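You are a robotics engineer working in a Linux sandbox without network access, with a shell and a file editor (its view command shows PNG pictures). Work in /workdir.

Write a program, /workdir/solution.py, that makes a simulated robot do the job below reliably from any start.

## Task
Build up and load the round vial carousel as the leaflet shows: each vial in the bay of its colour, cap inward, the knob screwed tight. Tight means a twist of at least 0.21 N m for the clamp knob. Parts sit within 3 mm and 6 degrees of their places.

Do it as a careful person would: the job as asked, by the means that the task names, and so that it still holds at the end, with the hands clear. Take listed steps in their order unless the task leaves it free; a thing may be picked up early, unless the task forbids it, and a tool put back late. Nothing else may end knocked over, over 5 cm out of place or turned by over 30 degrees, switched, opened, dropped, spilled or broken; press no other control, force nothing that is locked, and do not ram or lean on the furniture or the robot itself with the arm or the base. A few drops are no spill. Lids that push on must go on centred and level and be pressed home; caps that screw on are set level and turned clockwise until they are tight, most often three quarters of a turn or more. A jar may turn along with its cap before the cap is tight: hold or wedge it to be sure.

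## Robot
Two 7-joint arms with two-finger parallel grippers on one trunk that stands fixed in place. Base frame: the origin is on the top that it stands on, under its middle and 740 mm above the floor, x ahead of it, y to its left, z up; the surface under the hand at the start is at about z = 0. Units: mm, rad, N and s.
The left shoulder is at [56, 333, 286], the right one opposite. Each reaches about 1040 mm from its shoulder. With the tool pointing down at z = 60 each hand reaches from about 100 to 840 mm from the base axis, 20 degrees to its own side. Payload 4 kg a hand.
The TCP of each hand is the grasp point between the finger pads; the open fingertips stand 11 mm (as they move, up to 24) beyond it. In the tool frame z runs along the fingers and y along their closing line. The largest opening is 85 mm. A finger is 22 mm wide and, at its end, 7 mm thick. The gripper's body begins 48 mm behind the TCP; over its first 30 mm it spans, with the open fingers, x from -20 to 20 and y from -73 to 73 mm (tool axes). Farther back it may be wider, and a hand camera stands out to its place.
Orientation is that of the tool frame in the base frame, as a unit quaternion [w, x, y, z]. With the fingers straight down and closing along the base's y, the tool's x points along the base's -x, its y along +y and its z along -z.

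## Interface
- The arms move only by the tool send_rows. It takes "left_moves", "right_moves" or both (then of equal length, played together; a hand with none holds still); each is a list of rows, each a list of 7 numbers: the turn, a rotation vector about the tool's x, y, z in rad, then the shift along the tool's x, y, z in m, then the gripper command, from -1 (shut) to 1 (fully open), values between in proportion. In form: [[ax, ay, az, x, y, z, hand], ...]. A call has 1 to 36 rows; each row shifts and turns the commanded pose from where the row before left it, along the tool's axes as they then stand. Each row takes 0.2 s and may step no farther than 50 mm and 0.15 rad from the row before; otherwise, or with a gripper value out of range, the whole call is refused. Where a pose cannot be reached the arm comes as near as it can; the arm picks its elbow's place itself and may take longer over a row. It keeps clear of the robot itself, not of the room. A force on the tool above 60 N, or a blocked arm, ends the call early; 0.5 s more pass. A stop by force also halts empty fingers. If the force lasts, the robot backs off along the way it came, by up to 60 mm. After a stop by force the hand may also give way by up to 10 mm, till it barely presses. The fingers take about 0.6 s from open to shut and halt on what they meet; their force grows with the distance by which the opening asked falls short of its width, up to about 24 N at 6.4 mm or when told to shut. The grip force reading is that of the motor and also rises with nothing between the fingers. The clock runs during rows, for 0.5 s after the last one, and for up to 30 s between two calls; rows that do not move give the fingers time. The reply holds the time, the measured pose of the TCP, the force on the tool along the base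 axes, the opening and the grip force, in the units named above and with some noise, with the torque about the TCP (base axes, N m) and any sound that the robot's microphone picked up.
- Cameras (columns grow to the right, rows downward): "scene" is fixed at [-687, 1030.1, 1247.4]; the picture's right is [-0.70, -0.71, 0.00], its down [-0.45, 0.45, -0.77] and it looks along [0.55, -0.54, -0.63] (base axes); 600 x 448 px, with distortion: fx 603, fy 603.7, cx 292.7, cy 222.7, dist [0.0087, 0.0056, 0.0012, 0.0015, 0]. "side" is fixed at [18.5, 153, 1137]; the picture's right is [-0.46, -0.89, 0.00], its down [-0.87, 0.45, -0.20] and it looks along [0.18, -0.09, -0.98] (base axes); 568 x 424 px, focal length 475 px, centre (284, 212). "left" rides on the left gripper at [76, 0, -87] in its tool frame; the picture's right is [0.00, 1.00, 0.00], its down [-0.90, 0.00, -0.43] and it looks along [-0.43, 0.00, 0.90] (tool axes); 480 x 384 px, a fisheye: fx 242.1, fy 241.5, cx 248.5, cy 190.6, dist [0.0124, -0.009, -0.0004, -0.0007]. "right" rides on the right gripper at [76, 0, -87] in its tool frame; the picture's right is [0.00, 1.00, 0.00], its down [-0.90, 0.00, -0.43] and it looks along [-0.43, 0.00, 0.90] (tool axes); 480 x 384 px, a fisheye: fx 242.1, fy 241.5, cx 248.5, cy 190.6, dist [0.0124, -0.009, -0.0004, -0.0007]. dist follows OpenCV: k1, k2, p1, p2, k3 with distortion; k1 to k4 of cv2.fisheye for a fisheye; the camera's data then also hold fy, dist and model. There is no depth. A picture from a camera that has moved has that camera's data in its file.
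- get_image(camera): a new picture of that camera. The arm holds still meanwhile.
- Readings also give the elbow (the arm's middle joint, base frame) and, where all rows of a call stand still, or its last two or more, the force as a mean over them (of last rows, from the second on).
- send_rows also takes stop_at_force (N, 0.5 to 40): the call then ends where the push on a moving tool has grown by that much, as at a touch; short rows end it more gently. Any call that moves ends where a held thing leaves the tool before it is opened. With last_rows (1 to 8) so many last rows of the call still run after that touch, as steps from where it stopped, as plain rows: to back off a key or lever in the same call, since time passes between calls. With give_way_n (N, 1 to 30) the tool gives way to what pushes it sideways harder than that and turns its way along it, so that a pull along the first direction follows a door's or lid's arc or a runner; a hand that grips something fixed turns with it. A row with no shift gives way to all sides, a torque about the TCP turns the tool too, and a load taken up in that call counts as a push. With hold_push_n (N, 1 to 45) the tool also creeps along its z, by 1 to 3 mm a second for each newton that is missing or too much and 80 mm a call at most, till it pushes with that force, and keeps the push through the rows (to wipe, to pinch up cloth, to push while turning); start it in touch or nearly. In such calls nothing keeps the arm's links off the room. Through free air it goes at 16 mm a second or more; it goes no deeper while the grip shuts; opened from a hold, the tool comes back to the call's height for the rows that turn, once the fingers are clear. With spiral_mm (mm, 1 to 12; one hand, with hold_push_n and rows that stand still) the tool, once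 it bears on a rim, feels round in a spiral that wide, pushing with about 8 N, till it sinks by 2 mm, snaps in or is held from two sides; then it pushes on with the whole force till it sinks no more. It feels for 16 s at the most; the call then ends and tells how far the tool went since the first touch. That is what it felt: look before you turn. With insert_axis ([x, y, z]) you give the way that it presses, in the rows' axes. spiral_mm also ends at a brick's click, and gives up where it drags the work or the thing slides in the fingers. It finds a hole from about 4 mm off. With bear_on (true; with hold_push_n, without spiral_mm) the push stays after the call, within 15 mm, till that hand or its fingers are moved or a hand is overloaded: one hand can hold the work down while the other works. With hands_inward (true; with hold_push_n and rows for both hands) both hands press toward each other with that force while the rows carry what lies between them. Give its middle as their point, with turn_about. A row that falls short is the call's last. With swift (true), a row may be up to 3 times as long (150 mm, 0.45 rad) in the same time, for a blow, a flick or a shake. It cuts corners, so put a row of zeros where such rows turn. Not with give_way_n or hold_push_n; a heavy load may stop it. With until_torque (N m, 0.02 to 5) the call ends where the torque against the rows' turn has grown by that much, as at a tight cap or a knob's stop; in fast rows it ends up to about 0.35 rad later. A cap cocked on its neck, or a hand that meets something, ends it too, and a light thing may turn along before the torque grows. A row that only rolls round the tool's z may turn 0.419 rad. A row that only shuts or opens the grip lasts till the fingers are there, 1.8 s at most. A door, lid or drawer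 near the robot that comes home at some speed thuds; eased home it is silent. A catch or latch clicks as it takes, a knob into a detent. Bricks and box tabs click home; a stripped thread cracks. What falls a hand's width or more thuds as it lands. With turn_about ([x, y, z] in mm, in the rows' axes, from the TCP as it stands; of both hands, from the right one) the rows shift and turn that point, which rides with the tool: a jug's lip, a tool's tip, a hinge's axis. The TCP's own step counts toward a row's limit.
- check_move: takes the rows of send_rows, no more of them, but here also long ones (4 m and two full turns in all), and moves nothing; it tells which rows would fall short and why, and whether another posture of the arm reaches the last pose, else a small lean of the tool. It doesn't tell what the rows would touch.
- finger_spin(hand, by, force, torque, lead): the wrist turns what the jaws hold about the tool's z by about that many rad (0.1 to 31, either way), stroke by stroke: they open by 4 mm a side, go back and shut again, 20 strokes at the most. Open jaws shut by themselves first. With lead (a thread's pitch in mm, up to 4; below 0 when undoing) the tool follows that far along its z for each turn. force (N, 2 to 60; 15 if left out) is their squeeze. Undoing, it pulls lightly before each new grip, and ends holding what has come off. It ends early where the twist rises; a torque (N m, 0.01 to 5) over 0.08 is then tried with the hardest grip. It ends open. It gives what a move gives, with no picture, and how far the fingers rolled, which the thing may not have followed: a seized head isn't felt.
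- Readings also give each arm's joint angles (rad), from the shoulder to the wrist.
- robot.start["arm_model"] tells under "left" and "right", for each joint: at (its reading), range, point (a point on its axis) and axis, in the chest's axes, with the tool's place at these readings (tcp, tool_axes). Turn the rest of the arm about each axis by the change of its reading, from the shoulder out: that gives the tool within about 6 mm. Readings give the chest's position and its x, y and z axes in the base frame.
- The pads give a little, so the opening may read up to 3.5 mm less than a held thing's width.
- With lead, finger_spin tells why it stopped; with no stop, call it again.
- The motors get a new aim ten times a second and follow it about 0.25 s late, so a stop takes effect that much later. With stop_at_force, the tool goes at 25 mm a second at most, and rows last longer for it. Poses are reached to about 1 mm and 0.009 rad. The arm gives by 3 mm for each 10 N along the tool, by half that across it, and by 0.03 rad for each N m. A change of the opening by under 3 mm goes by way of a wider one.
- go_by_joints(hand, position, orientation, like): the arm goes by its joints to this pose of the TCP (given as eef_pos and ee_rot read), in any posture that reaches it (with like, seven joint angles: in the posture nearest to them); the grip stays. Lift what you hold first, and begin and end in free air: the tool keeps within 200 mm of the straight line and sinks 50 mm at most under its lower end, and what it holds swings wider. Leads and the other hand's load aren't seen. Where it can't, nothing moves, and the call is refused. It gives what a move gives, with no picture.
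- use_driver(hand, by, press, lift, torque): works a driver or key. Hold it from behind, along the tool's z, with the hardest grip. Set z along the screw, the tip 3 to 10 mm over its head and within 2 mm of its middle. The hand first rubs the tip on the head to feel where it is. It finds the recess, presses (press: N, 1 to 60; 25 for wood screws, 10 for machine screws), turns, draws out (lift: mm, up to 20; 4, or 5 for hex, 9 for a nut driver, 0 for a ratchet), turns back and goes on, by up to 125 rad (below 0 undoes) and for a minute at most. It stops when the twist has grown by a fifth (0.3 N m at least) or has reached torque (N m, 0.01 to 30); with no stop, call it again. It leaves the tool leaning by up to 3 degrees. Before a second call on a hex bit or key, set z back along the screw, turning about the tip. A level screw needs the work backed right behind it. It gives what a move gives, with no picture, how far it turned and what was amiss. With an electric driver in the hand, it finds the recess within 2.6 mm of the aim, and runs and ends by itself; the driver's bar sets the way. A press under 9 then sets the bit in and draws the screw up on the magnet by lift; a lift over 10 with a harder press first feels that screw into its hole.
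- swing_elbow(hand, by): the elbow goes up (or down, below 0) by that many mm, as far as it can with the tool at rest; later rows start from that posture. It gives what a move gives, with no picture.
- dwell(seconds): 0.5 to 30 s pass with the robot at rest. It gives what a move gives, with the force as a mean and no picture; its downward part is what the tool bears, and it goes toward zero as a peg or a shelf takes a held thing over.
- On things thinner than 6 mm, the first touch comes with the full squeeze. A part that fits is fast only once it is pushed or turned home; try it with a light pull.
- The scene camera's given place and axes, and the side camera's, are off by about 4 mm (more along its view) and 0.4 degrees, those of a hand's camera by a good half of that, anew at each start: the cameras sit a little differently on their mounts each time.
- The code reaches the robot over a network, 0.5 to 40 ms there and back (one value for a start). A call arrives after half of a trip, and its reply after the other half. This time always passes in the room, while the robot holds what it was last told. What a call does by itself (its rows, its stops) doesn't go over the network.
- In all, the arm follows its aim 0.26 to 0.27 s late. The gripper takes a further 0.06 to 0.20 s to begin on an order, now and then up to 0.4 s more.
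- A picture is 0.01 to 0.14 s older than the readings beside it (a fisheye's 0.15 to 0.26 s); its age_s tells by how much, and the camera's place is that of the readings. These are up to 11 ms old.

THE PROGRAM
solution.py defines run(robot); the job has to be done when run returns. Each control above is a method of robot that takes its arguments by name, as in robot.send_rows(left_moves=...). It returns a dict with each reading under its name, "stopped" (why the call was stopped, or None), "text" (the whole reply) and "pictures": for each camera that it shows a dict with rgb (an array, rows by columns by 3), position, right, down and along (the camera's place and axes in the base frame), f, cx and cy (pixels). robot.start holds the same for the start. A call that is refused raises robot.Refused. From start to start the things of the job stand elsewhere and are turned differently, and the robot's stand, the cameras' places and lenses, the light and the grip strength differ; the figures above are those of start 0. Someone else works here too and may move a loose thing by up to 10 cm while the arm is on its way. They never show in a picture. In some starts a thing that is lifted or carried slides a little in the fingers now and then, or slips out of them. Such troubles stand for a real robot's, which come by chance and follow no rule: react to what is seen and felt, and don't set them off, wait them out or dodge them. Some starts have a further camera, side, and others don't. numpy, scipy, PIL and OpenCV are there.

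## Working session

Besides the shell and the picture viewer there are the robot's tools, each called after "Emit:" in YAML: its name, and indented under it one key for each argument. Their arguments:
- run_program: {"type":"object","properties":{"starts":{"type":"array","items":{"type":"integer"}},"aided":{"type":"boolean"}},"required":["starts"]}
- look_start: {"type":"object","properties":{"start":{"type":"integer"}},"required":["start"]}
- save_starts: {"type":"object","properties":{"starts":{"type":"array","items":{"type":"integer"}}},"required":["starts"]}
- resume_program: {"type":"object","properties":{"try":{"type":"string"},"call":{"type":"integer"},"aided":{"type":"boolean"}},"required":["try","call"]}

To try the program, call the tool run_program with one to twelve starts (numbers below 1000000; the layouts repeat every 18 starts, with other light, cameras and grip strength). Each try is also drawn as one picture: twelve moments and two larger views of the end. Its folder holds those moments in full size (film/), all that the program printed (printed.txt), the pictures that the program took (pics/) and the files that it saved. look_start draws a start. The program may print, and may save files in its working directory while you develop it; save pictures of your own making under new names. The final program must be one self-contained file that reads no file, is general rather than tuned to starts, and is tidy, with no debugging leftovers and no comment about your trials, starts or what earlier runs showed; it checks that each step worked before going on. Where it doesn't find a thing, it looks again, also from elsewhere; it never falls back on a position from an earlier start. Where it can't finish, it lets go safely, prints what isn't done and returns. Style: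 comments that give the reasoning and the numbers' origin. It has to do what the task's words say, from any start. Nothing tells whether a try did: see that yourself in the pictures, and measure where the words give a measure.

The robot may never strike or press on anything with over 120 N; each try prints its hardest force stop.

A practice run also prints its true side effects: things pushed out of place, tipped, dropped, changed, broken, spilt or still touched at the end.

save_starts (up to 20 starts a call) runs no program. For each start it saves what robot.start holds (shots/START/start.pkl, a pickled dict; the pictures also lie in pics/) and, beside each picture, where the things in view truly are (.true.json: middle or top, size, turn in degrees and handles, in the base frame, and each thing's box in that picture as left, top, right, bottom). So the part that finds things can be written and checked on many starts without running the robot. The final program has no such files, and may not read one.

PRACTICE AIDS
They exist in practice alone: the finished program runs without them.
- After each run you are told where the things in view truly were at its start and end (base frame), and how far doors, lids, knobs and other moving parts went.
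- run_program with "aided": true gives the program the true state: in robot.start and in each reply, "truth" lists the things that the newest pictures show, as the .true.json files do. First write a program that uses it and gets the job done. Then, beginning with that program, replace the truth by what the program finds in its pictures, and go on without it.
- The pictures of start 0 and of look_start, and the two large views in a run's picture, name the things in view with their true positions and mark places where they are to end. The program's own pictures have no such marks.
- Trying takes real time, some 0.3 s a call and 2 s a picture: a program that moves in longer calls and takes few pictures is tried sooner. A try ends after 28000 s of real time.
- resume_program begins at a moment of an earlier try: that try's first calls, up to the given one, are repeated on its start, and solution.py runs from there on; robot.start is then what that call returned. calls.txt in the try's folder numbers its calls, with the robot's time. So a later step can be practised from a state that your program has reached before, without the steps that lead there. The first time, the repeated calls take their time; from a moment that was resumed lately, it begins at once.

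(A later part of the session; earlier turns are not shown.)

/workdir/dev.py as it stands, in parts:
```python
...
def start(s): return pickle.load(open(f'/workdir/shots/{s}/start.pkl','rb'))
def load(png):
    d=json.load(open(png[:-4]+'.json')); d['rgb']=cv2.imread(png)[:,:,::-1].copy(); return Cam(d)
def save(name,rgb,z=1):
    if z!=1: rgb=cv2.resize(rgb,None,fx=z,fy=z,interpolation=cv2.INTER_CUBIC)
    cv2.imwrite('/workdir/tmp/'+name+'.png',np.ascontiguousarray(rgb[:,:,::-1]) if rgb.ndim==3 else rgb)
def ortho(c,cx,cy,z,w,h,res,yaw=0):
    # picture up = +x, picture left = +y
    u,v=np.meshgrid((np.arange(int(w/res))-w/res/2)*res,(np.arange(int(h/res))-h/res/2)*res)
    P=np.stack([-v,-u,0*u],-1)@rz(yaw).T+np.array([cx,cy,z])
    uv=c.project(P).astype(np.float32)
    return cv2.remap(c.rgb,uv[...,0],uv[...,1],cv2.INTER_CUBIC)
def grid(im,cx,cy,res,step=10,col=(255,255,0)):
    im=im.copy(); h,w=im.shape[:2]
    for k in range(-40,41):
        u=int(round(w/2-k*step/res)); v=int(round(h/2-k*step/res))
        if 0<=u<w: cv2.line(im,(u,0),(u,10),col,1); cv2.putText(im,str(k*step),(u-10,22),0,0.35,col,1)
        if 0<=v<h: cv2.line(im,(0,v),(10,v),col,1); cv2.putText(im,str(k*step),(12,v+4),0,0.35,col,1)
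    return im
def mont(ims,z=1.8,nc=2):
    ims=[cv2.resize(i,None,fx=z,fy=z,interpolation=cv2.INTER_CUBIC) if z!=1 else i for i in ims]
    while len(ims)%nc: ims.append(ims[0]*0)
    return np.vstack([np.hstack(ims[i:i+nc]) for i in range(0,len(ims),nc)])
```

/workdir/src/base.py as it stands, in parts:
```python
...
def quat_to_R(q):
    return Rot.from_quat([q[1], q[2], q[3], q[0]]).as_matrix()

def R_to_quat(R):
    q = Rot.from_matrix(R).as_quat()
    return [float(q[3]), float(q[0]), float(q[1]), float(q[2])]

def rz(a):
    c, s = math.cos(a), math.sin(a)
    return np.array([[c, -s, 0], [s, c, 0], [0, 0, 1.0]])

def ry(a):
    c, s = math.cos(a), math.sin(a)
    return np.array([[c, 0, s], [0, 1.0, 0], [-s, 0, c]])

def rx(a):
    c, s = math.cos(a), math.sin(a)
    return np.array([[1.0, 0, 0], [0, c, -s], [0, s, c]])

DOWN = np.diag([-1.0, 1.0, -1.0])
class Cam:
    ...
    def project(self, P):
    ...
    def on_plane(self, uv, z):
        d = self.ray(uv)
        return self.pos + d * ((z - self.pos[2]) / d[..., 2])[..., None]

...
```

```bash
cd /workdir; ls runs/003_start0/pics/ | grep png | tr '\n' ' '; python3 -c "
from dev import *
fs=sorted(glob.glob('runs/003_start0/pics/*_right.png'))[1:]
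K=[load(f) for f in fs]
for k in K: print(k.pos, k.R[0], k.R[2])
for z in (20,22,24,26):
    I=[cv2.cvtColor(ortho(k,330,20,z,160,160,0.5),cv2.COLOR_RGB2GRAY).astype(np.float32) for k in K]
    w=cv2.createHanningWindow(I[0].shape[::-1],cv2.CV_32F)
    print(z,[np.round(np.array(cv2.phaseCorrelate(I[0].copy(),B.copy(),w)[0])*0.5,2) for B in I[1:]])
"
```

```text
000_left.png 000_right.png 000_scene.png 000_side.png 007_right.png 014_right.png 020_right.png 028_right.png 034_right.png 042_right.png [323.   58.6 219.1] [-1.3e-03  1.0e+00  1.0e-04] [ 4.321e-01  7.000e-04 -9.018e-01]
[326.3  60.6 216.7] [-1.2e-03  1.0e+00 -1.0e-04] [ 4.321e-01  5.000e-04 -9.018e-01]
[225.1  58.4 194.9] [-1.e-03  1.e+00 -1.e-04] [ 4.319e-01  4.000e-04 -9.019e-01]
[226.6  60.3 197. ] [-1.e-03  1.e+00 -2.e-04] [ 4.320e-01  3.000e-04 -9.019e-01]
[324.9 -41.4 197.1] [ 5.2e-03  1.0e+00 -8.0e-04] [ 0.4322 -0.0031 -0.9018]
[325.1 -39.2 198.1] [ 5.e-03  1.e+00 -7.e-04] [ 0.4319 -0.0027 -0.9019]
20 [array([0.15, 0.11]), array([ 0.44, -8.37]), array([ 0.61, -7.87]), array([-8.25,  0.7 ]), array([-8.15,  0.52])]
22 [array([0.12, 0.07]), array([ 0.34, -7.2 ]), array([ 0.48, -6.75]), array([-7.07,  0.64]), array([-7.  ,  0.46])]
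24 [array([0.07, 0.04]), array([ 0.34, -6.02]), array([ 0.38, -5.63]), array([-5.92,  0.62]), array([-5.89,  0.41])]
26 [array([0.06, 0.01]), array([ 0.24, -4.81]), array([ 0.31, -4.5 ]), array([-4.74,  0.56]), array([-4.75,  0.36])]
```

```bash
cd /workdir; python3 -c "
from dev import *
fs=sorted(glob.glob('runs/003_start0/pics/*_right.png'))[1:]
K=[load(f) for f in fs]
for z in (30,32,34,36):
    I=[cv2.cvtColor(ortho(k,330,20,z,160,160,0.5),cv2.COLOR_RGB2GRAY).astype(np.float32) for k in K]
    w=cv2.createHanningWindow(I[0].shape[::-1],cv2.CV_32F)
    print(z,[np.round(np.array(cv2.phaseCorrelate(I[0].copy(),B.copy(),w)[0])*0.5,2) for B in I[1:]])
save('o',grid(ortho(K[1],356,68,34,320,320,0.25),0,0,0.25))
"
```

```text
30 [array([ 0.01, -0.06]), array([ 0.14, -2.38]), array([ 0.14, -2.22]), array([-2.43,  0.44]), array([-2.52,  0.3 ])]
32 [array([ 0.01, -0.1 ]), array([ 0.07, -1.2 ]), array([ 0.06, -1.04]), array([-1.22,  0.4 ]), array([-1.32,  0.23])]
34 [array([-0.01, -0.16]), array([-0.,  0.]), array([-0.06,  0.09]), array([-0.18,  0.35]), array([-0.18,  0.22])]
36 [array([-0.05, -0.15]), array([-0.1 ,  1.24]), array([-0.14,  1.26]), array([1.05, 0.32]), array([0.88, 0.16])]
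```

View /workdir/tmp/o.png

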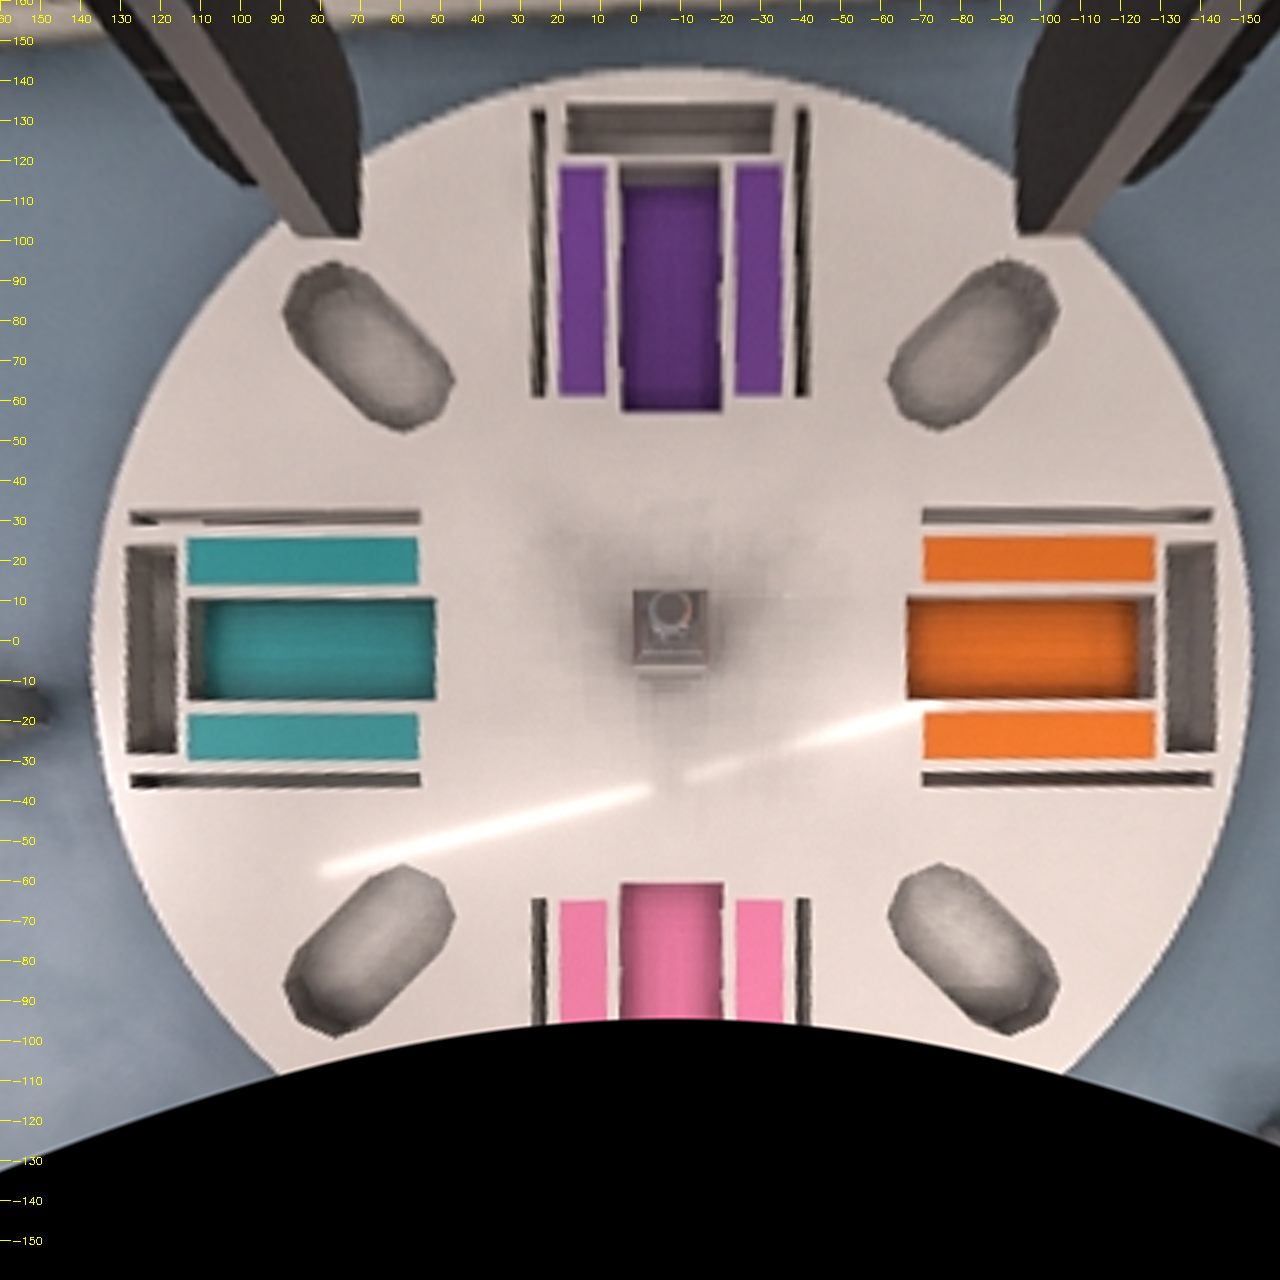

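```bash
cd /workdir; python3 -c "
from dev import *
for cam in ('left','right'):
    ims=[]
    for s in range(18):
        im=start(s)['pictures'][cam]['rgb'][:270,60:420].copy(); cv2.putText(im,str(s),(5,25),0,0.9,(255,255,0),2); ims.append(im)
    save('h'+cam,mont(ims,1,5))
"
```

```text
(no output)
```

View /workdir/tmp/hleft.png

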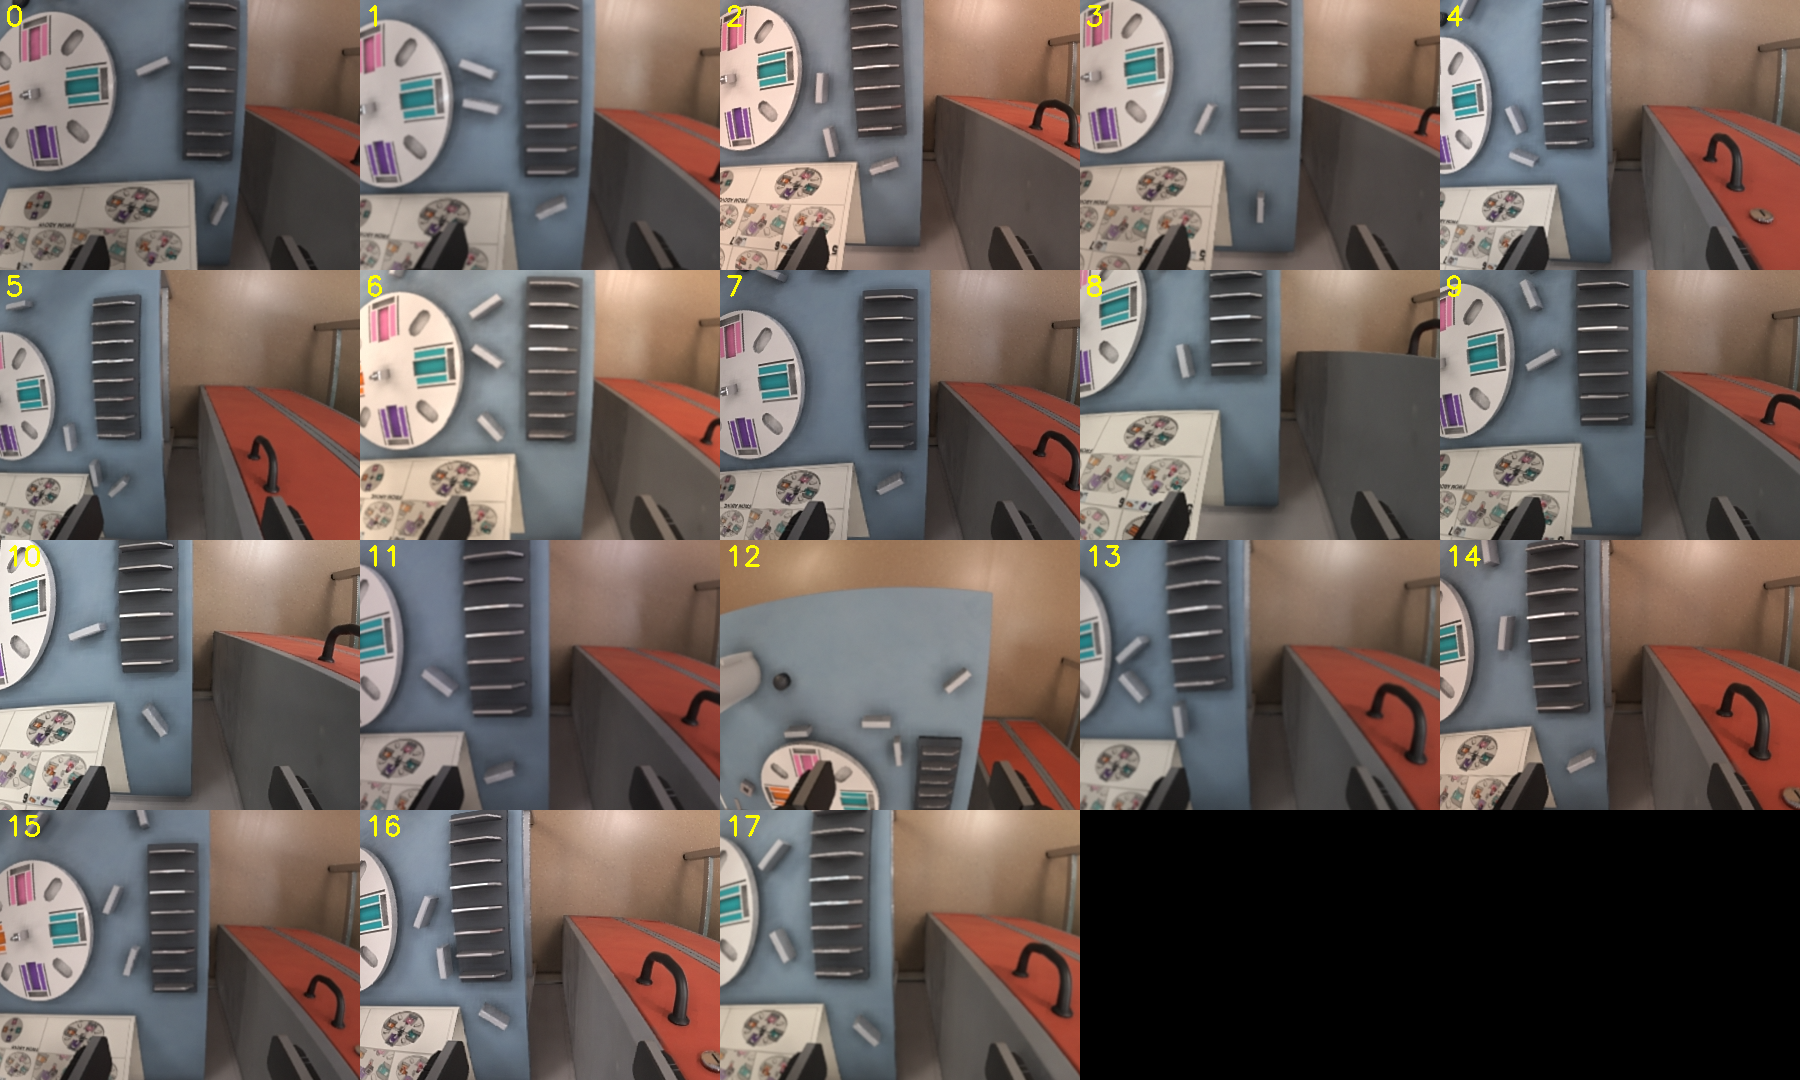

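View /workdir/tmp/hright.png

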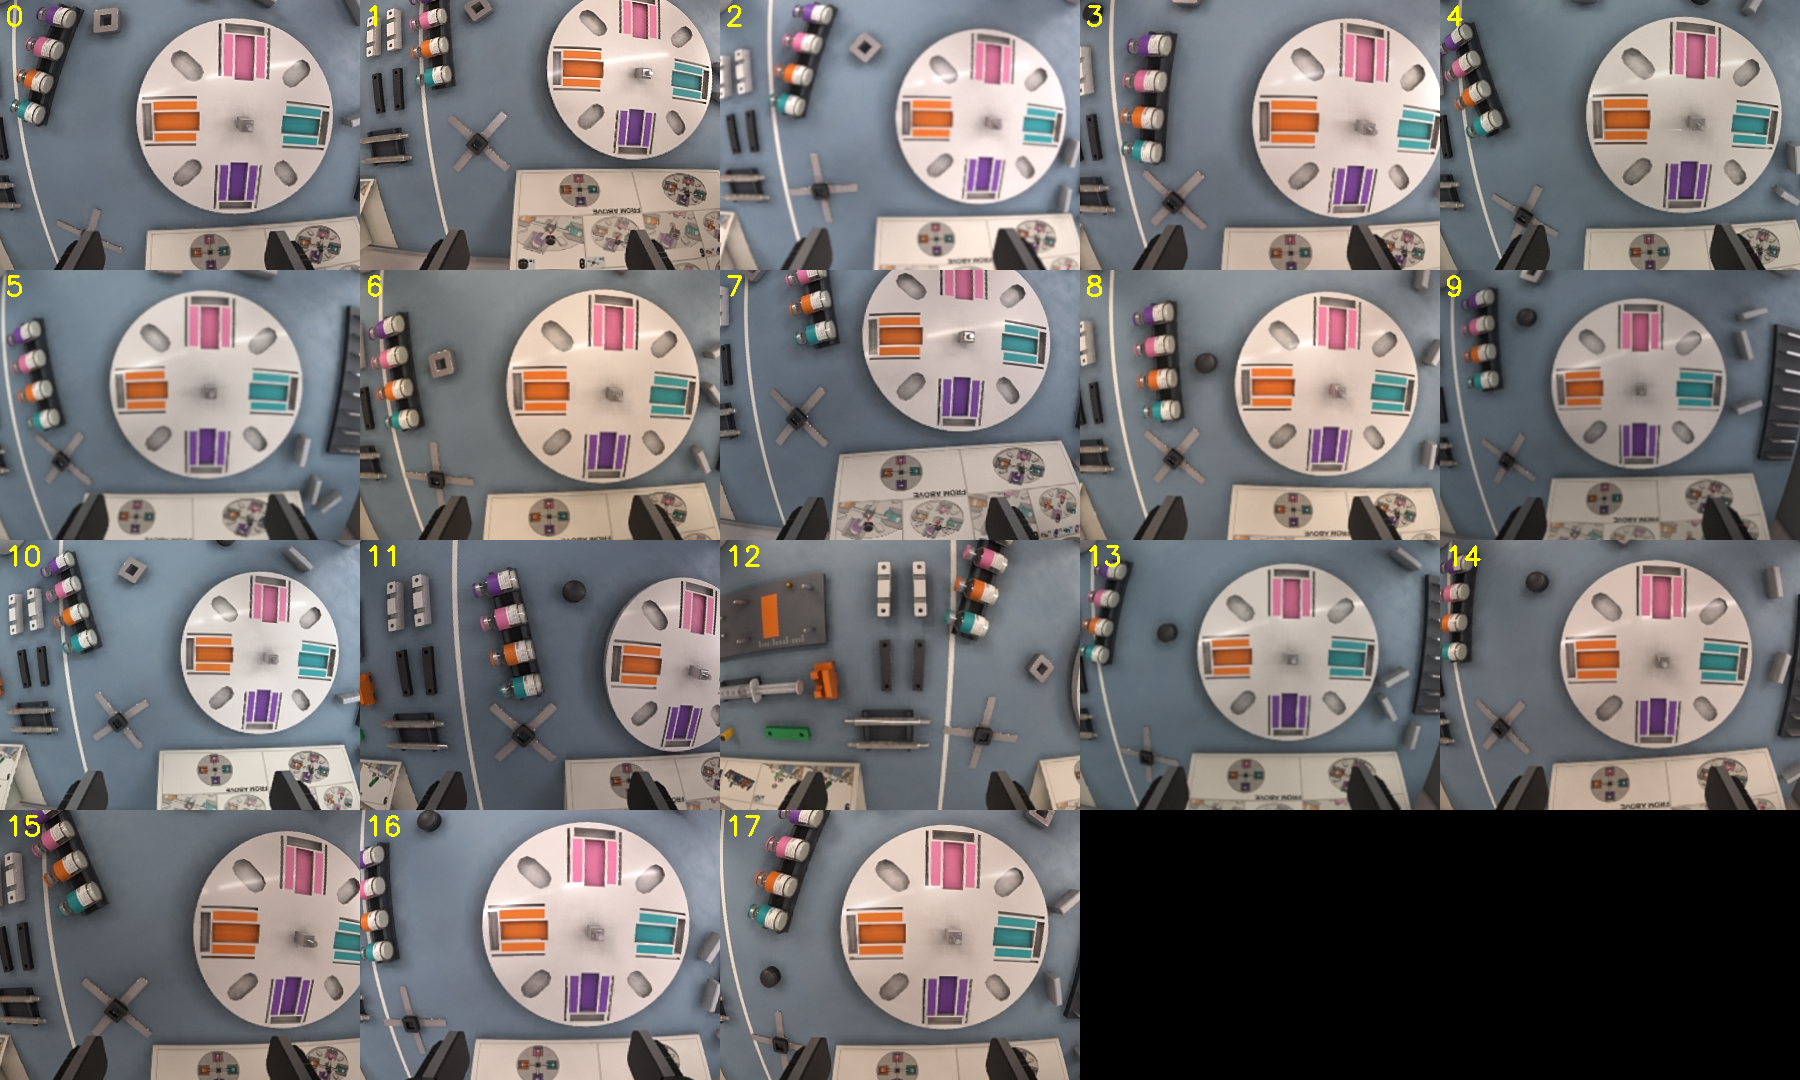

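```bash
cd /workdir; cat > src/probe_lib.py <<'E'
import pickle
CAM_AT = np.array([76.0, 0, -87.0])
def tool(yaw, pitch=0.0, roll=0.0):
    return rz(yaw) @ ry(-pitch) @ rx(roll) @ DOWN
class Bot:
    def __init__(self, robot):
        self.r = robot; self.s = dict(robot.start); self.grip = {'left': 1.0, 'right': 1.0}
        self.aim = {h: self.pose(h) for h in ('left', 'right')}
        self.n = 0
    def take(self, rep):
        self.s.update(rep); self.n += 1; return rep
    def pose(self, h):
        return np.array(self.s[h + '_eef_pos'], float), quat_to_R(self.s[h + '_ee_rot'])
    def rows(self, h, p0, R0, p1, R1, step=45.0, turn=0.14, grip=None):
        g = self.grip[h] if grip is None else grip
        rv = Rot.from_matrix(R0.T @ R1).as_rotvec()
        n = max(1, math.ceil(np.linalg.norm(p1 - p0) / step), math.ceil(np.linalg.norm(rv) / turn))
        out = []
        for i in range(n):
            Ri = R0 @ Rot.from_rotvec(rv * i / n).as_matrix()
            out.append([*map(float, rv / n), *map(float, Ri.T @ (p1 - p0) / n / 1000), float(g)])
        return out
    def go(self, h, p=None, R=None, step=45.0, grip=None, rest=0, turn=0.14, tag='', **kw):
        p0, R0 = self.aim[h]; R = R0 if R is None else R; p = p0 if p is None else np.array(p, float)
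        if grip is not None: self.grip[h] = grip
        rows = self.rows(h, p0, R0, p, R, step, turn) + [[0] * 6 + [float(self.grip[h])]] * rest
        for i in range(0, len(rows), 36):
            rep = self.take(self.r.send_rows(**{h + '_moves': rows[i:i + 36]}, **kw))
            if rep['stopped']: print('STOPPED', rep['stopped']); break
        p1, R1 = self.pose(h)
        self.aim[h] = (p, R)
        if rep['stopped'] or np.linalg.norm(p1 - p) > 8: self.aim[h] = (p1, R1); print('resync')
        print(self.n, tag, h[0], np.round(p, 1), 'err', np.round(p1 - p, 1), np.round(Rot.from_matrix(R1 @ R.T).as_rotvec(), 3), 'F', rep.get(h + '_mean force', rep[h + '_ft_force']), 'T', rep[h + '_wrist_torque'], 'w', rep[h + '_width'], 't', rep['time'], rep[h + '_joint angles'])
        extra = [l for l in rep['text'].split('\n') if not l.startswith(('left_', 'right_', 'time', 'chest', 'left joints', 'right joints'))]
        if extra: print('    ', extra)
        return rep
    def look(self, h):
        rep = self.take(self.r.get_image(camera=h))
        print(self.n, 'look', h)
        return Cam(rep['pictures'][h])
    def resync(self, h):
        self.aim[h] = self.pose(h)
E
cat > src/p3.py <<'E'
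def run(robot):
    b = Bot(robot)
    b.go('left', [330, 380, 330])
    D = np.array([354, 60, 34.])
    for yaw, pitch, roll, hgt in ((0, 0, 0, 170), (0, -0.3, 0, 130), (-0.8, 0, 0.3, 150), (-1.6, 0, 0, 140), (-2.4, -0.25, -0.3, 170), (-3.1, 0, 0, 150), (-3.9, 0, 0, 120), (-4.7, 0, 0, 160)):
        R = tool(yaw, pitch, roll)
        d = R @ np.array([-0.15, 0, 1.0])
        c = D - d / -d[2] * (hgt + 60)
        b.go('right', c - R @ CAM_AT, R, rest=3); b.look('right')
    b.go('right', [380, -100, 250], tool(-2.4)); b.go('right', [380, -100, 250], tool(0))
    print('--- stats')
    for step in (45, 10, 3):
        for i in range(6):
            b.go('right', [380, -100, 250 - 30 * ((i + 1) % 2)], step=step, rest=2)
    for i in range(6):
        b.go('right', [380 + 100 * ((i + 1) % 2), -100 - 80 * ((i + 1) % 2), 250], step=45, rest=2)
    print('--- gripper views')
    b.go('left', [330, 200, 200], tool(0), rest=2)
    b.go('right', [330, -130, 200], tool(0))
    R = tool(math.pi / 2 - 2 * math.pi, 0.9)
    b.go('right', [330, -130, 200], tool(0.6, 0.3))
    robot.go_by_joints(hand='right', position=[330, -20, 300], orientation=R_to_quat(tool(math.pi / 2, 1.12)))
    b.take(robot.dwell(seconds=0.5)); b.resync('right')
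    b.go('right', rest=1); b.look('right')
    b.go('left', [330, 200, 200], tool(math.pi / 2), rest=2); b.look('right')
    b.go('left', grip=-0.3, rest=5); b.look('right')
    b.go('left', grip=-1, rest=5); b.look('right')
    b.go('left', [330, 200, 300], tool(math.pi / 2), rest=2); b.look('right')
    b.go('left', [330, 200, 300], tool(0), rest=2); b.look('right')
    b.go('left', [330, 200, 300], tool(math.pi / 2), grip=-0.5, rest=5); b.look('right')
    b.go('left', grip=1, rest=5); b.look('right')
    b.go('left', [330, 200, 100], tool(0), rest=2); b.look('right')
E
cat src/base.py src/probe_lib.py src/p3.py > solution.py
```

```text
(no output)
```

Emit:
run_program:
  starts: [0]
  aided: true

```text
start 0: the program ran to its end; ended at 105 s after 66 calls; force stops 0; side effects: none; picture: runs/004_start0/film.png
truly, at the start (base frame, mm): bay fin middle [232.0, 361.0, 22.0], turned -91.0 degrees; bay fin middle [266.0, 360.0, 22.0], turned -91.0 degrees; bay fin middle [300.0, 360.0, 22.0], turned -91.0 degrees; bay fin middle [334.0, 360.0, 22.0], turned -91.0 degrees; bay fin middle [368.0, 359.0, 22.0], turned -91.0 degrees; bay fin middle [402.0, 359.0, 22.0], turned -91.0 degrees; bay fin middle [436.0, 358.0, 22.0], turned -91.0 degrees; bay fin middle [470.0, 358.0, 22.0], turned -91.0 degrees; end stop middle [159.0, 86.0, 17.0], turned 151.0 degrees; end stop middle [330.0, 270.0, 17.0], turned 22.0 degrees; end stop middle [583.0, 383.0, 17.0], turned 68.0 degrees; end stop middle [144.0, 258.0, 17.0], turned 120.0 degrees; orange cap vial middle [272.0, -244.0, 27.0], turned 156.0 degrees; purple cap vial middle [179.0, -202.0, 27.0], turned -24.0 degrees; teal cap vial middle [318.0, -264.0, 27.0], turned 156.0 degrees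; pink cap vial middle [225.0, -222.0, 27.0], turned -24.0 degrees
truly, at the end (base frame, mm): bay fin middle [232.0, 361.0, 22.0], turned -91.0 degrees; bay fin middle [266.0, 360.0, 22.0], turned -91.0 degrees; bay fin middle [300.0, 360.0, 22.0], turned -91.0 degrees; bay fin middle [334.0, 360.0, 22.0], turned -91.0 degrees; bay fin middle [368.0, 359.0, 22.0], turned -91.0 degrees; bay fin middle [402.0, 359.0, 22.0], turned -91.0 degrees; bay fin middle [436.0, 358.0, 22.0], turned -91.0 degrees; bay fin middle [470.0, 358.0, 22.0], turned -91.0 degrees; end stop middle [159.0, 86.0, 17.0], turned 151.0 degrees; end stop middle [330.0, 270.0, 17.0], turned 22.0 degrees; end stop middle [583.0, 383.0, 17.0], turned 68.0 degrees; end stop middle [144.0, 258.0, 17.0], turned 120.0 degrees; orange cap vial middle [272.0, -244.0, 27.0], turned 156.0 degrees; purple cap vial middle [179.0, -202.0, 27.0], turned -24.0 degrees; teal cap vial middle [318.0, -264.0, 27.0], turned 156.0 degrees; pink cap vial middle [225.0, -222.0, 27.0], turned -24.0 degrees
2, -0.37, 0.15] T [-0.03, -0.01, -0.01] w 85.2 t 68.6 [0.674, 0.382, 0.476, 1.6, -0.185, 1.204, 2.979]
43  r [ 380. -100.  250.] err [-1.6 -3.5 -0.7] [ 0.    -0.002 -0.002] F [-0.7, 0.56, -0.09] T [0.0, 0.0, 0.0] w 85.2 t 70.1 [0.955, 0.262, 0.431, 1.768, -0.119, 1.136, 2.655]
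--- gripper views
44  l [330. 200. 200.] err [-2.2  1.6  1.1] [ 0.    -0.002  0.002] F [0.19, -0.65, -0.84] T [-0.02, -0.01, 0.03] w 85.2 t 72.1 [-0.607, 0.414, -1.363, 2.091, 0.483, 1.016, 2.133]
45  r [ 330. -130.  200.] err [ 1.1 -2.2 -0.3] [ 0.002 -0.002  0.   ] F [-0.1, -0.6, -0.5] T [-0.01, 0.01, -0.01] w 85.2 t 73.0 [0.969, 0.202, 0.407, 2.028, -0.099, 0.927, 2.63]
46  r [ 330. -130.  200.] err [-0.5 -0.7  2. ] [ 0.003 -0.004 -0.001] F [0.2, 0.2, -0.4] T [-0.01, -0.03, 0.02] w 85.2 t 75.2 [0.953, 0.01, 0.311, 2.29, 0.021, 0.539, 3.081]
48  r [330.3 -19.9 300.2] err [0. 0. 0.] [0. 0. 0.] F [0.2, 0.14, -0.24] T [0.02, 0.03, -0.04] w 85.2 t 83.0 [-0.511, 0.323, -0.764, 2.299, 1.81, -0.897, 2.419]
49 look right
50  l [330. 200. 200.] err [-0.1 -0.4 -0.1] [0.004 0.001 0.003] F [-0.25, -0.35, -0.37] T [0.01, -0.03, -0.07] w 85.2 t 86.4 [-0.323, 0.223, -0.899, 2.087, 0.22, 0.929, 0.871]
51 look right
52  l [330. 200. 200.] err [-0.1 -0.4 -0.1] [0.004 0.001 0.003] F [0.23, 0.0, 0.04] T [0.0, 0.01, 0.0] w 30.1 t 88.5 [-0.323, 0.223, -0.899, 2.087, 0.22, 0.929, 0.871]
53 look right
54  l [330. 200. 200.] err [-0.1 -0.4 -0.1] [0.004 0.001 0.003] F [0.05, 0.03, -0.15] T [0.02, -0.02, 0.0] w 0.0 t 90.7 [-0.323, 0.223, -0.899, 2.087, 0.22, 0.929, 0.871]
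55 look right
56  l [330. 200. 300.] err [-1.8 -2.6 -1.7] [0.001 0.001 0.003] F [-0.38, 0.17, 0.72] T [0.01, 0.0, 0.01] w 0.0 t 92.2 [-0.44, 0.042, -0.918, 1.866, 0.037, 1.253, 1.08]
57 look right
58  l [330. 200. 300.] err [ 0.  -0.1 -0.3] [-0.006 -0.002  0.   ] F [-0.04, 0.25, 0.06] T [0.01, -0.02, 0.03] w 0.0 t 95.5 [-0.483, 0.038, -0.941, 1.864, 0.028, 1.253, 2.674]
59 look right
60  l [330. 200. 300.] err [-0.6  0.6 -0.2] [-0.001  0.001 -0.001] F [-0.19, -0.16, -0.47] T [0.02, 0.0, -0.01] w 20.6 t 99.5 [-0.379, 0.031, -0.833, 1.866, 0.021, 1.257, 1.114]
61 look right
62  l [330. 200. 300.] err [-0.5  0.6 -0.3] [-0.001  0.001 -0.001] F [0.02, 0.24, 0.12] T [0.0, 0.0, 0.0] w 85.2 t 101.8 [-0.379, 0.031, -0.833, 1.866, 0.021, 1.255, 1.114]
63 look right
64  l [330. 200. 100.] err [-0.5 -1.7 -0.6] [-0.002  0.    -0.002] F [0.26, -0.03, -0.61] T [0.0, 0.0, 0.02] w 85.2 t 105.1 [-0.255, 0.543, -0.953, 2.25, 0.723, 0.689, 1.922]
65 look right
```

```bash
cd /workdir; cat runs/004_start0/printed.txt | cut -c1-260 | head -56
```

```text
1  l [330. 380. 330.] err [-0.6  1.2  3.4] [-0.002 -0.004 -0.   ] F [1.2, 0.5, 0.1] T [0.03, 0.0, 0.0] w 85.2 t 1.2 [-1.499, 0.564, -1.974, 1.831, 0.517, 1.548, 2.592]
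2  r [395.5  60.  177. ] err [-3.1  0.6  1. ] [0. 0. 0.] F [0.14, 0.54, -0.57] T [0.01, -0.01, 0.02] w 85.2 t 2.9 [0.817, 0.597, -0.075, 1.463, 0.047, 1.086, 2.241]
3 look right
4  r [429.8  60.  118.4] err [-0.2  0.3  0.4] [ 0.004 -0.001  0.001] F [0.13, 0.13, -0.02] T [-0.01, -0.01, -0.02] w 85.2 t 4.6 [0.639, 0.88, -0.126, 1.162, -0.108, 1.326, 2.452]
5 look right
6  r [355.8   1.8 160.9] err [-0.9 -0.8  1.3] [ 0.002 -0.001  0.002] F [0.12, -0.2, -0.02] T [0.0, -0.03, 0.02] w 85.2 t 7.2 [1.054, 0.325, 0.248, 2.059, -0.136, 0.468, 1.627]
7 look right
8  r [352.7  14.  147. ] err [-0.7 -0.1 -0.7] [ 0.     0.003 -0.   ] F [-0.26, 0.0, 0.18] T [0.0, 0.0, -0.03] w 85.2 t 9.7 [1.175, 0.536, 0.461, 1.747, -0.29, 0.929, 0.948]
9 look right
10  r [329.2 -23.6 164.7] err [ 0.8 -0.8 -0.5] [ 0.    -0.     0.003] F [-0.05, 0.19, -0.14] T [0.01, -0.01, 0.02] w 85.2 t 12.2 [0.932, 0.319, 0.428, 2.122, -0.787, 0.703, 0.853]
11 look right
12  r [309.5  58.1 157. ] err [-0.7  0.6  1. ] [ 0.    -0.004  0.002] F [0.0, 0.0, 0.22] T [-0.02, -0.01, 0.01] w 85.2 t 14.7 [1.62, 0.677, 1.0, 1.71, -0.628, 1.108, -0.382]
13 look right
14  r [318.4  93.7 127. ] err [-0.3 -1.6  0.5] [-0.003 -0.001  0.   ] F [0.14, 0.15, 0.03] T [0.01, -0.01, -0.04] w 85.2 t 17.0 [1.649, 0.867, 1.136, 1.627, -0.831, 1.206, -1.087]
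15 look right
16  r [353.5 103.  167. ] err [-0.1  0.4  0.3] [ 0.    -0.003  0.002] F [0.01, -0.11, -0.08] T [-0.01, 0.02, 0.01] w 85.2 t 19.4 [1.613, 0.937, 1.302, 1.471, -0.904, 1.414, -1.84]
17 look right
18  r [ 380. -100.  250.] err [-0.2 -0.5  0.4] [ 0.004 -0.    -0.001] F [-0.1, -0.5, -0.3] T [0.03, 0.05, 0.01] w 85.2 t 23.3 [1.318, 0.339, 0.937, 1.772, -0.298, 1.18, 0.45]
19  r [ 380. -100.  250.] err [-0.2 -0.6  0.8] [ 0.006 -0.002  0.002] F [0.1, 0.2, 0.3] T [0.04, 0.01, -0.01] w 85.2 t 27.4 [0.932, 0.262, 0.401, 1.759, -0.115, 1.14, 2.648]
--- stats
20  r [ 380. -100.  220.] err [-0.8  1.   0.4] [ 0.004  0.    -0.002] F [-0.01, 0.57, -0.76] T [0.0, -0.03, 0.0] w 85.2 t 28.6 [0.956, 0.302, 0.436, 1.819, -0.148, 1.051, 2.676]
21  r [ 380. -100.  250.] err [ 0.2  0.9 -0.4] [ 0.006 -0.002 -0.002] F [-0.22, -0.43, 1.07] T [-0.03, 0.02, 0.02] w 85.2 t 29.7 [0.958, 0.269, 0.433, 1.758, -0.127, 1.138, 2.655]
22  r [ 380. -100.  220.] err [ 0.  -0.9  0.4] [ 0.004  0.    -0.002] F [0.29, -0.02, -0.82] T [-0.01, 0.0, -0.01] w 85.2 t 30.8 [0.939, 0.3, 0.417, 1.819, -0.143, 1.047, 2.674]
23  r [ 380. -100.  250.] err [ 0.7  0.2 -0.1] [ 0.006 -0.002 -0.002] F [-0.3, -0.11, 0.99] T [-0.01, 0.03, 0.04] w 85.2 t 31.9 [0.939, 0.267, 0.414, 1.758, -0.12, 1.138, 2.651]
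24  r [ 380. -100.  220.] err [ 0.4 -0.3  0.8] [ 0.004  0.    -0.002] F [0.16, -0.08, -0.53] T [0.0, 0.02, -0.01] w 85.2 t 33.1 [0.923, 0.3, 0.398, 1.815, -0.136, 1.049, 2.665]
25  r [ 380. -100.  250.] err [ 3.  -0.8  0. ] [ 0.006 -0.002 -0.002] F [-0.37, -0.02, 0.92] T [0.02, -0.03, 0.0] w 85.2 t 34.2 [0.958, 0.272, 0.447, 1.754, -0.133, 1.141, 2.667]
26  r [ 380. -100.  220.] err [ 0.7 -0.1 -0.2] [ 0.004  0.    -0.002] F [0.21, 0.07, -0.47] T [-0.05, -0.01, -0.02] w 85.2 t 35.7 [0.946, 0.304, 0.428, 1.817, -0.148, 1.047, 2.679]
27  r [ 380. -100.  250.] err [ 0.8 -0.2  0.4] [ 0.006 -0.002 -0.002] F [-0.21, 0.14, 0.39] T [0.0, -0.01, -0.04] w 85.2 t 37.3 [0.948, 0.267, 0.424, 1.758, -0.124, 1.14, 2.655]
28  r [ 380. -100.  220.] err [-0.1 -1.3  1.1] [ 0.004  0.    -0.002] F [-0.2, 0.12, -0.08] T [-0.03, 0.02, 0.02] w 85.2 t 38.8 [0.932, 0.298, 0.408, 1.819, -0.138, 1.049, 2.67]
29  r [ 380. -100.  250.] err [-0.3 -1.1  2.1] [ 0.006 -0.002 -0.002] F [-0.43, -0.05, 0.6] T [0.02, -0.02, -0.04] w 85.2 t 40.3 [0.934, 0.26, 0.403, 1.758, -0.115, 1.143, 2.646]
30  r [ 380. -100.  220.] err [-0.4 -1.5  2.2] [ 0.004  0.    -0.002] F [-0.09, 0.18, -0.17] T [0.02, -0.01, -0.02] w 85.2 t 41.8 [0.949, 0.297, 0.431, 1.819, -0.145, 1.054, 2.677]
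31  r [ 380. -100.  250.] err [-1.3 -1.5  1. ] [ 0.006 -0.002 -0.002] F [-0.07, 0.0, 0.19] T [-0.01, 0.01, 0.0] w 85.2 t 43.4 [0.953, 0.262, 0.428, 1.763, -0.122, 1.14, 2.653]
32  r [ 380. -100.  220.] err [-0.8 -0.7  1.3] [ 0.004 -0.002 -0.002] F [-0.21, 0.1, 0.17] T [-0.02, 0.0, 0.02] w 85.2 t 46.3 [0.935, 0.297, 0.41, 1.819, -0.14, 1.049, 2.669]
33  r [ 380. -100.  250.] err [-0.2 -0.8  1.3] [ 0.006 -0.002 -0.002] F [0.12, 0.18, 0.14] T [-0.03, 0.02, -0.02] w 85.2 t 49.2 [0.935, 0.262, 0.407, 1.758, -0.117, 1.141, 2.648]
34  r [ 380. -100.  220.] err [-1.5  0.7  0.9] [ 0.004  0.    -0.002] F [0.11, 0.01, -0.1] T [0.03, -0.03, 0.04] w 85.2 t 52.1 [0.96, 0.3, 0.438, 1.82, -0.148, 1.051, 2.676]
35  r [ 380. -100.  250.] err [-0.9 -0.4  0.2] [ 0.006 -0.002 -0.002] F [0.02, -0.04, 0.31] T [0.01, -0.03, 0.01] w 85.2 t 55.1 [0.958, 0.265, 0.435, 1.761, -0.126, 1.138, 2.655]
36  r [ 380. -100.  220.] err [-0.2 -0.4 -0.4] [ 0.004  0.    -0.002] F [0.02, -0.03, -0.24] T [-0.02, 0.02, -0.01] w 85.2 t 58.0 [0.939, 0.302, 0.417, 1.82, -0.143, 1.045, 2.672]
37  r [ 380. -100.  250.] err [ 0.4 -0.6  1.5] [ 0.006 -0.002 -0.002] F [0.01, -0.08, -0.02] T [-0.01, 0.02, 0.02] w 85.2 t 60.9 [0.939, 0.264, 0.414, 1.756, -0.119, 1.143, 2.649]
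38  r [ 480. -180.  250.] err [-1.  -2.5  0.1] [ 0.    -0.002 -0.002] F [0.59, -0.19, 0.21] T [-0.02, -0.02, 0.01] w 85.2 t 62.5 [0.674, 0.387, 0.482, 1.599, -0.19, 1.201, 2.988]
39  r [ 380. -100.  250.] err [-0.4  0.3  3. ] [ 0.    -0.002 -0.002] F [-0.63, 0.39, 0.0] T [0.04, 0.03, -0.01] w 85.2 t 64.0 [0.967, 0.265, 0.442, 1.752, -0.122, 1.15, 2.651]
40  r [ 480. -180.  250.] err [-4.  -1.4  2.2] [ 0.    -0.002 -0.002] F [0.54, -0.42, -0.03] T [0.01, 0.03, 0.05] w 85.2 t 65.5 [0.686, 0.38, 0.49, 1.602, -0.19, 1.204, 2.985]
41  r [ 380. -100.  250.] err [-1.7 -0.1  0.7] [ 0.    -0.002  0.   ] F [-0.54, 0.9, -0.11] T [0.0, 0.01, 0.01] w 85.2 t 67.0 [0.941, 0.262, 0.405, 1.759, -0.112, 1.14, 2.639]
42  r [ 480. -180.  250.] err [-2.9 -1.5  2.2] [ 0.    -0.002 -0.002] F [0.42, -0.37, 0.15] T [-0.03, -0.01, -0.01] w 85.2 t 68.6 [0.674, 0.382, 0.476, 1.6, -0.185, 1.204, 2.979]
43  r [ 380. -100.  250.] err [-1.6 -3.5 -0.7] [ 0.    -0.002 -0.002] F [-0.7, 0.56, -0.09] T [0.0, 0.0, 0.0] w 85.2 t 70.1 [0.955, 0.262, 0.431, 1.768, -0.119, 1.136, 2.655]
--- gripper views
44  l [330. 200. 200.] err [-2.2  1.6  1.1] [ 0.    -0.002  0.002] F [0.19, -0.65, -0.84] T [-0.02, -0.01, 0.03] w 85.2 t 72.1 [-0.607, 0.414, -1.363, 2.091, 0.483, 1.016, 2.133]
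45  r [ 330. -130.  200.] err [ 1.1 -2.2 -0.3] [ 0.002 -0.002  0.   ] F [-0.1, -0.6, -0.5] T [-0.01, 0.01, -0.01] w 85.2 t 73.0 [0.969, 0.202, 0.407, 2.028, -0.099, 0.927, 2.63]
46  r [ 330. -130.  200.] err [-0.5 -0.7  2. ] [ 0.003 -0.004 -0.001] F [0.2, 0.2, -0.4] T [-0.01, -0.03, 0.02] w 85.2 t 75.2 [0.953, 0.01, 0.311, 2.29, 0.021, 0.539, 3.081]
48  r [330.3 -19.9 300.2] err [0. 0. 0.] [0. 0. 0.] F [0.2, 0.14, -0.24] T [0.02, 0.03, -0.04] w 85.2 t 83.0 [-0.511, 0.323, -0.764, 2.299, 1.81, -0.897, 2.419]
49 look right
50  l [330. 200. 200.] err [-0.1 -0.4 -0.1] [0.004 0.001 0.003] F [-0.25, -0.35, -0.37] T [0.01, -0.03, -0.07] w 85.2 t 86.4 [-0.323, 0.223, -0.899, 2.087, 0.22, 0.929, 0.871]
51 look right
52  l [330. 200. 200.] err [-0.1 -0.4 -0.1] [0.004 0.001 0.003] F [0.23, 0.0, 0.04] T [0.0, 0.01, 0.0] w 30.1 t 88.5 [-0.323, 0.223, -0.899, 2.087, 0.22, 0.929, 0.871]
53 look right
54  l [330. 200. 200.] err [-0.1 -0.4 -0.1] [0.004 0.001 0.003] F [0.05, 0.03, -0.15] T [0.02, -0.02, 0.0] w 0.0 t 90.7 [-0.323, 0.223, -0.899, 2.087, 0.22, 0.929, 0.871]
55 look right
```

```bash
cd /workdir; cat > src/fit0.py <<'E'
from base import *
from scipy.optimize import least_squares
from scipy.ndimage import map_coordinates
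def rect(r0,r1,t0,t1,z=0.0):
    c=[(r0,t0,z),(r1,t0,z),(r1,t1,z),(r0,t1,z)]
    return [(c[i],c[(i+1)%4]) for i in range(4)]
def sample(segs,spacing,margin=1.5):
    P,T,I=[],[],[]
    for k,(a,b) in enumerate(segs):
        a,b=np.array(a,float),np.array(b,float); L=np.linalg.norm(b-a); n=max(1,int((L-2*margin)/spacing))
        for s in margin+(L-2*margin)*(np.arange(n)+0.5)/n:
            P.append(a+(b-a)*s/L);T.append((b-a)/L);I.append(k)
    return np.array(P),np.array(T),np.array(I)
def edges(cam,P,T,reach):
    img=cv2.GaussianBlur(cam.rgb.astype(np.float32),(0,0),0.6)
    uv=cam.project(P); t=cam.project(P+T*0.5)-uv; t/=np.linalg.norm(t,axis=1,keepdims=True)
    n=np.stack([-t[:,1],t[:,0]],1)
    s=np.arange(-reach-0.5,reach+0.51,0.25)
    prof=0
    for o in (-1,0,1):
        q=(uv[:,None]+n[:,None]*s[None,:,None]+t[:,None]*o).astype(np.float32)
        prof=prof+np.stack([map_coordinates(img[...,c],[q[...,1],q[...,0]],order=1,mode='nearest') for c in range(3)],-1)/3
    g=np.linalg.norm(prof[:,4:]-prof[:,:-4],axis=2); s=s[2:-2]
    k=np.argmax(g,1); ok=(k>0)&(k<len(s)-1); k=np.clip(k,1,len(s)-2); i=np.arange(len(k))
    a,b,c=g[i,k-1],g[i,k],g[i,k+1]
    off=s[k]+0.25*0.5*(a-c)/np.minimum(a-2*b+c,-1e-6)
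    ok&=(b>8)&(uv[:,0]>5)&(uv[:,0]<475)&(uv[:,1]>5)&(uv[:,1]<235)&(np.hypot(uv[:,0]-248,uv[:,1]-190)<235)
    return uv+n*off[:,None],n,ok
E
cat > cal0.py <<'E'
from dev import *
from fit0 import *
import copy
K=[load(f'runs/004_start0/pics/{n:03d}_right.png') for n in (3,5,7,9,11,13,15,17)]
segs=[];names=[]
for k in range(4):
    Q=rz(k*np.pi/2)
    for nm,sg in (('stripA',rect(63,121,16,28)),('stripB',rect(63,121,-28,-16)),('slotA',rect(62.6,135.4,31.1,34.9)),('slotB',rect(62.6,135.4,-34.9,-31.1)),('stop',rect(123.6,136.4,-26.4,26.4)),('vial',rect(59,121,-12.7,12.7))):
        for j,(a,b) in enumerate(sg): segs.append((Q@a,Q@b)); names.append(f'{nm}{j}')
P,T,I=sample(segs,4,1.2); nm=np.array(names)[I]
use=np.char.startswith(nm,'strip')
def cams(x):
    out=[]
    for k in K:
        c=copy.copy(k); c.pos=k.pos+k.R.T@x[4:7]; c.R=Rot.from_rotvec(x[7:10]).as_matrix()@k.R; out.append(c)
    return out
def world(x,P): return (P*x[10])@rz(x[3]).T+x[:3]
x=np.array([354,60,34,0,0,0,0,0,0,0,1.0])
for reach in (5,3,2,1.5,1.5):
    obs=[edges(c,world(x,P),T@rz(x[3]).T,reach) for c in cams(x)]
    def res(x): return np.concatenate([(((c.project(world(x,P))-o[0])*o[1]).sum(1))[o[2]&use] for c,o in zip(cams(x),obs)])
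    x=least_squares(res,x,loss='cauchy',f_scale=0.3,x_scale=[1,1,1,.005,1,1,1,.005,.005,.005,.005]).x
    print(np.round(x,4),np.median(np.abs(res(x))))
for c,o in zip(cams(x),obs):
    f=lambda d:(((c.project(world(x,P)+np.array([d[0],d[1],d[2]])+np.cross([0,0,d[3]],world(x,P)-x[:3]))-o[0])*o[1]).sum(1))[o[2]&use]
    d=least_squares(f,np.zeros(4),loss='cauchy',f_scale=0.3).x; print(np.round(d,4),(o[2]&use).sum(),np.median(np.abs(f(d))))
acc={}
for c,o in zip(cams(x),obs):
    W=c.on_plane(o[0],x[2]); L=(W-x[:3])@rz(x[3]); N=np.stack([T[:,1],-T[:,0],0*T[:,0]],1)
    e=((L-P)*N).sum(1)
    for n_,v,k in zip(nm,e,o[2]):
        if k: acc.setdefault(n_,[]).append(v)
print({str(k):round(float(np.median(v)),2) for k,v in acc.items()})
pickle.dump(x,open('tmp/cal0.pkl','wb'))
save('o',grid(np.mean([ortho(c,x[0],x[1],x[2],300,300,0.25,x[3]) for c in cams(x)[:1]],0).astype(np.uint8),0,0,0.25))
E
python3 cal0.py; python3 -c "
from dev import *
save('m1',mont([load(f'runs/004_start0/pics/{n:03d}_right.png').rgb[::-1,::-1][100:,60:420] for n in (49,51,53,55,57,59,61,63,65)],1.6,3))"
```

```text
Traceback (most recent call last):
  File "/workdir/cal0.py", line 4, in <module>
    K=[load(f'runs/004_start0/pics/{n:03d}_right.png') for n in (3,5,7,9,11,13,15,17)]
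       ~~~~^^^^^^^^^^^^^^^^^^^^^^^^^^^^^^^^^^^^^^^^^^^
  File "/workdir/dev.py", line 6, in load
    d=json.load(open(png[:-4]+'.json')); d['rgb']=cv2.imread(png)[:,:,::-1].copy(); return Cam(d)
                ~~~~^^^^^^^^^^^^^^^^^^
FileNotFoundError: [Errno 2] No such file or directory: 'runs/004_start0/pics/007_right.json'
Traceback (most recent call last):
  File "<string>", line 3, in <module>
    save('m1',mont([load(f'runs/004_start0/pics/{n:03d}_right.png').rgb[::-1,::-1][100:,60:420] for n in (49,51,53,55,57,59,61,63,65)],1.6,3))
                    ~~~~^^^^^^^^^^^^^^^^^^^^^^^^^^^^^^^^^^^^^^^^^^^
  File "/workdir/dev.py", line 6, in load
    d=json.load(open(png[:-4]+'.json')); d['rgb']=cv2.imread(png)[:,:,::-1].copy(); return Cam(d)
                ~~~~^^^^^^^^^^^^^^^^^^
FileNotFoundError: [Errno 2] No such file or directory: 'runs/004_start0/pics/049_right.json'
```

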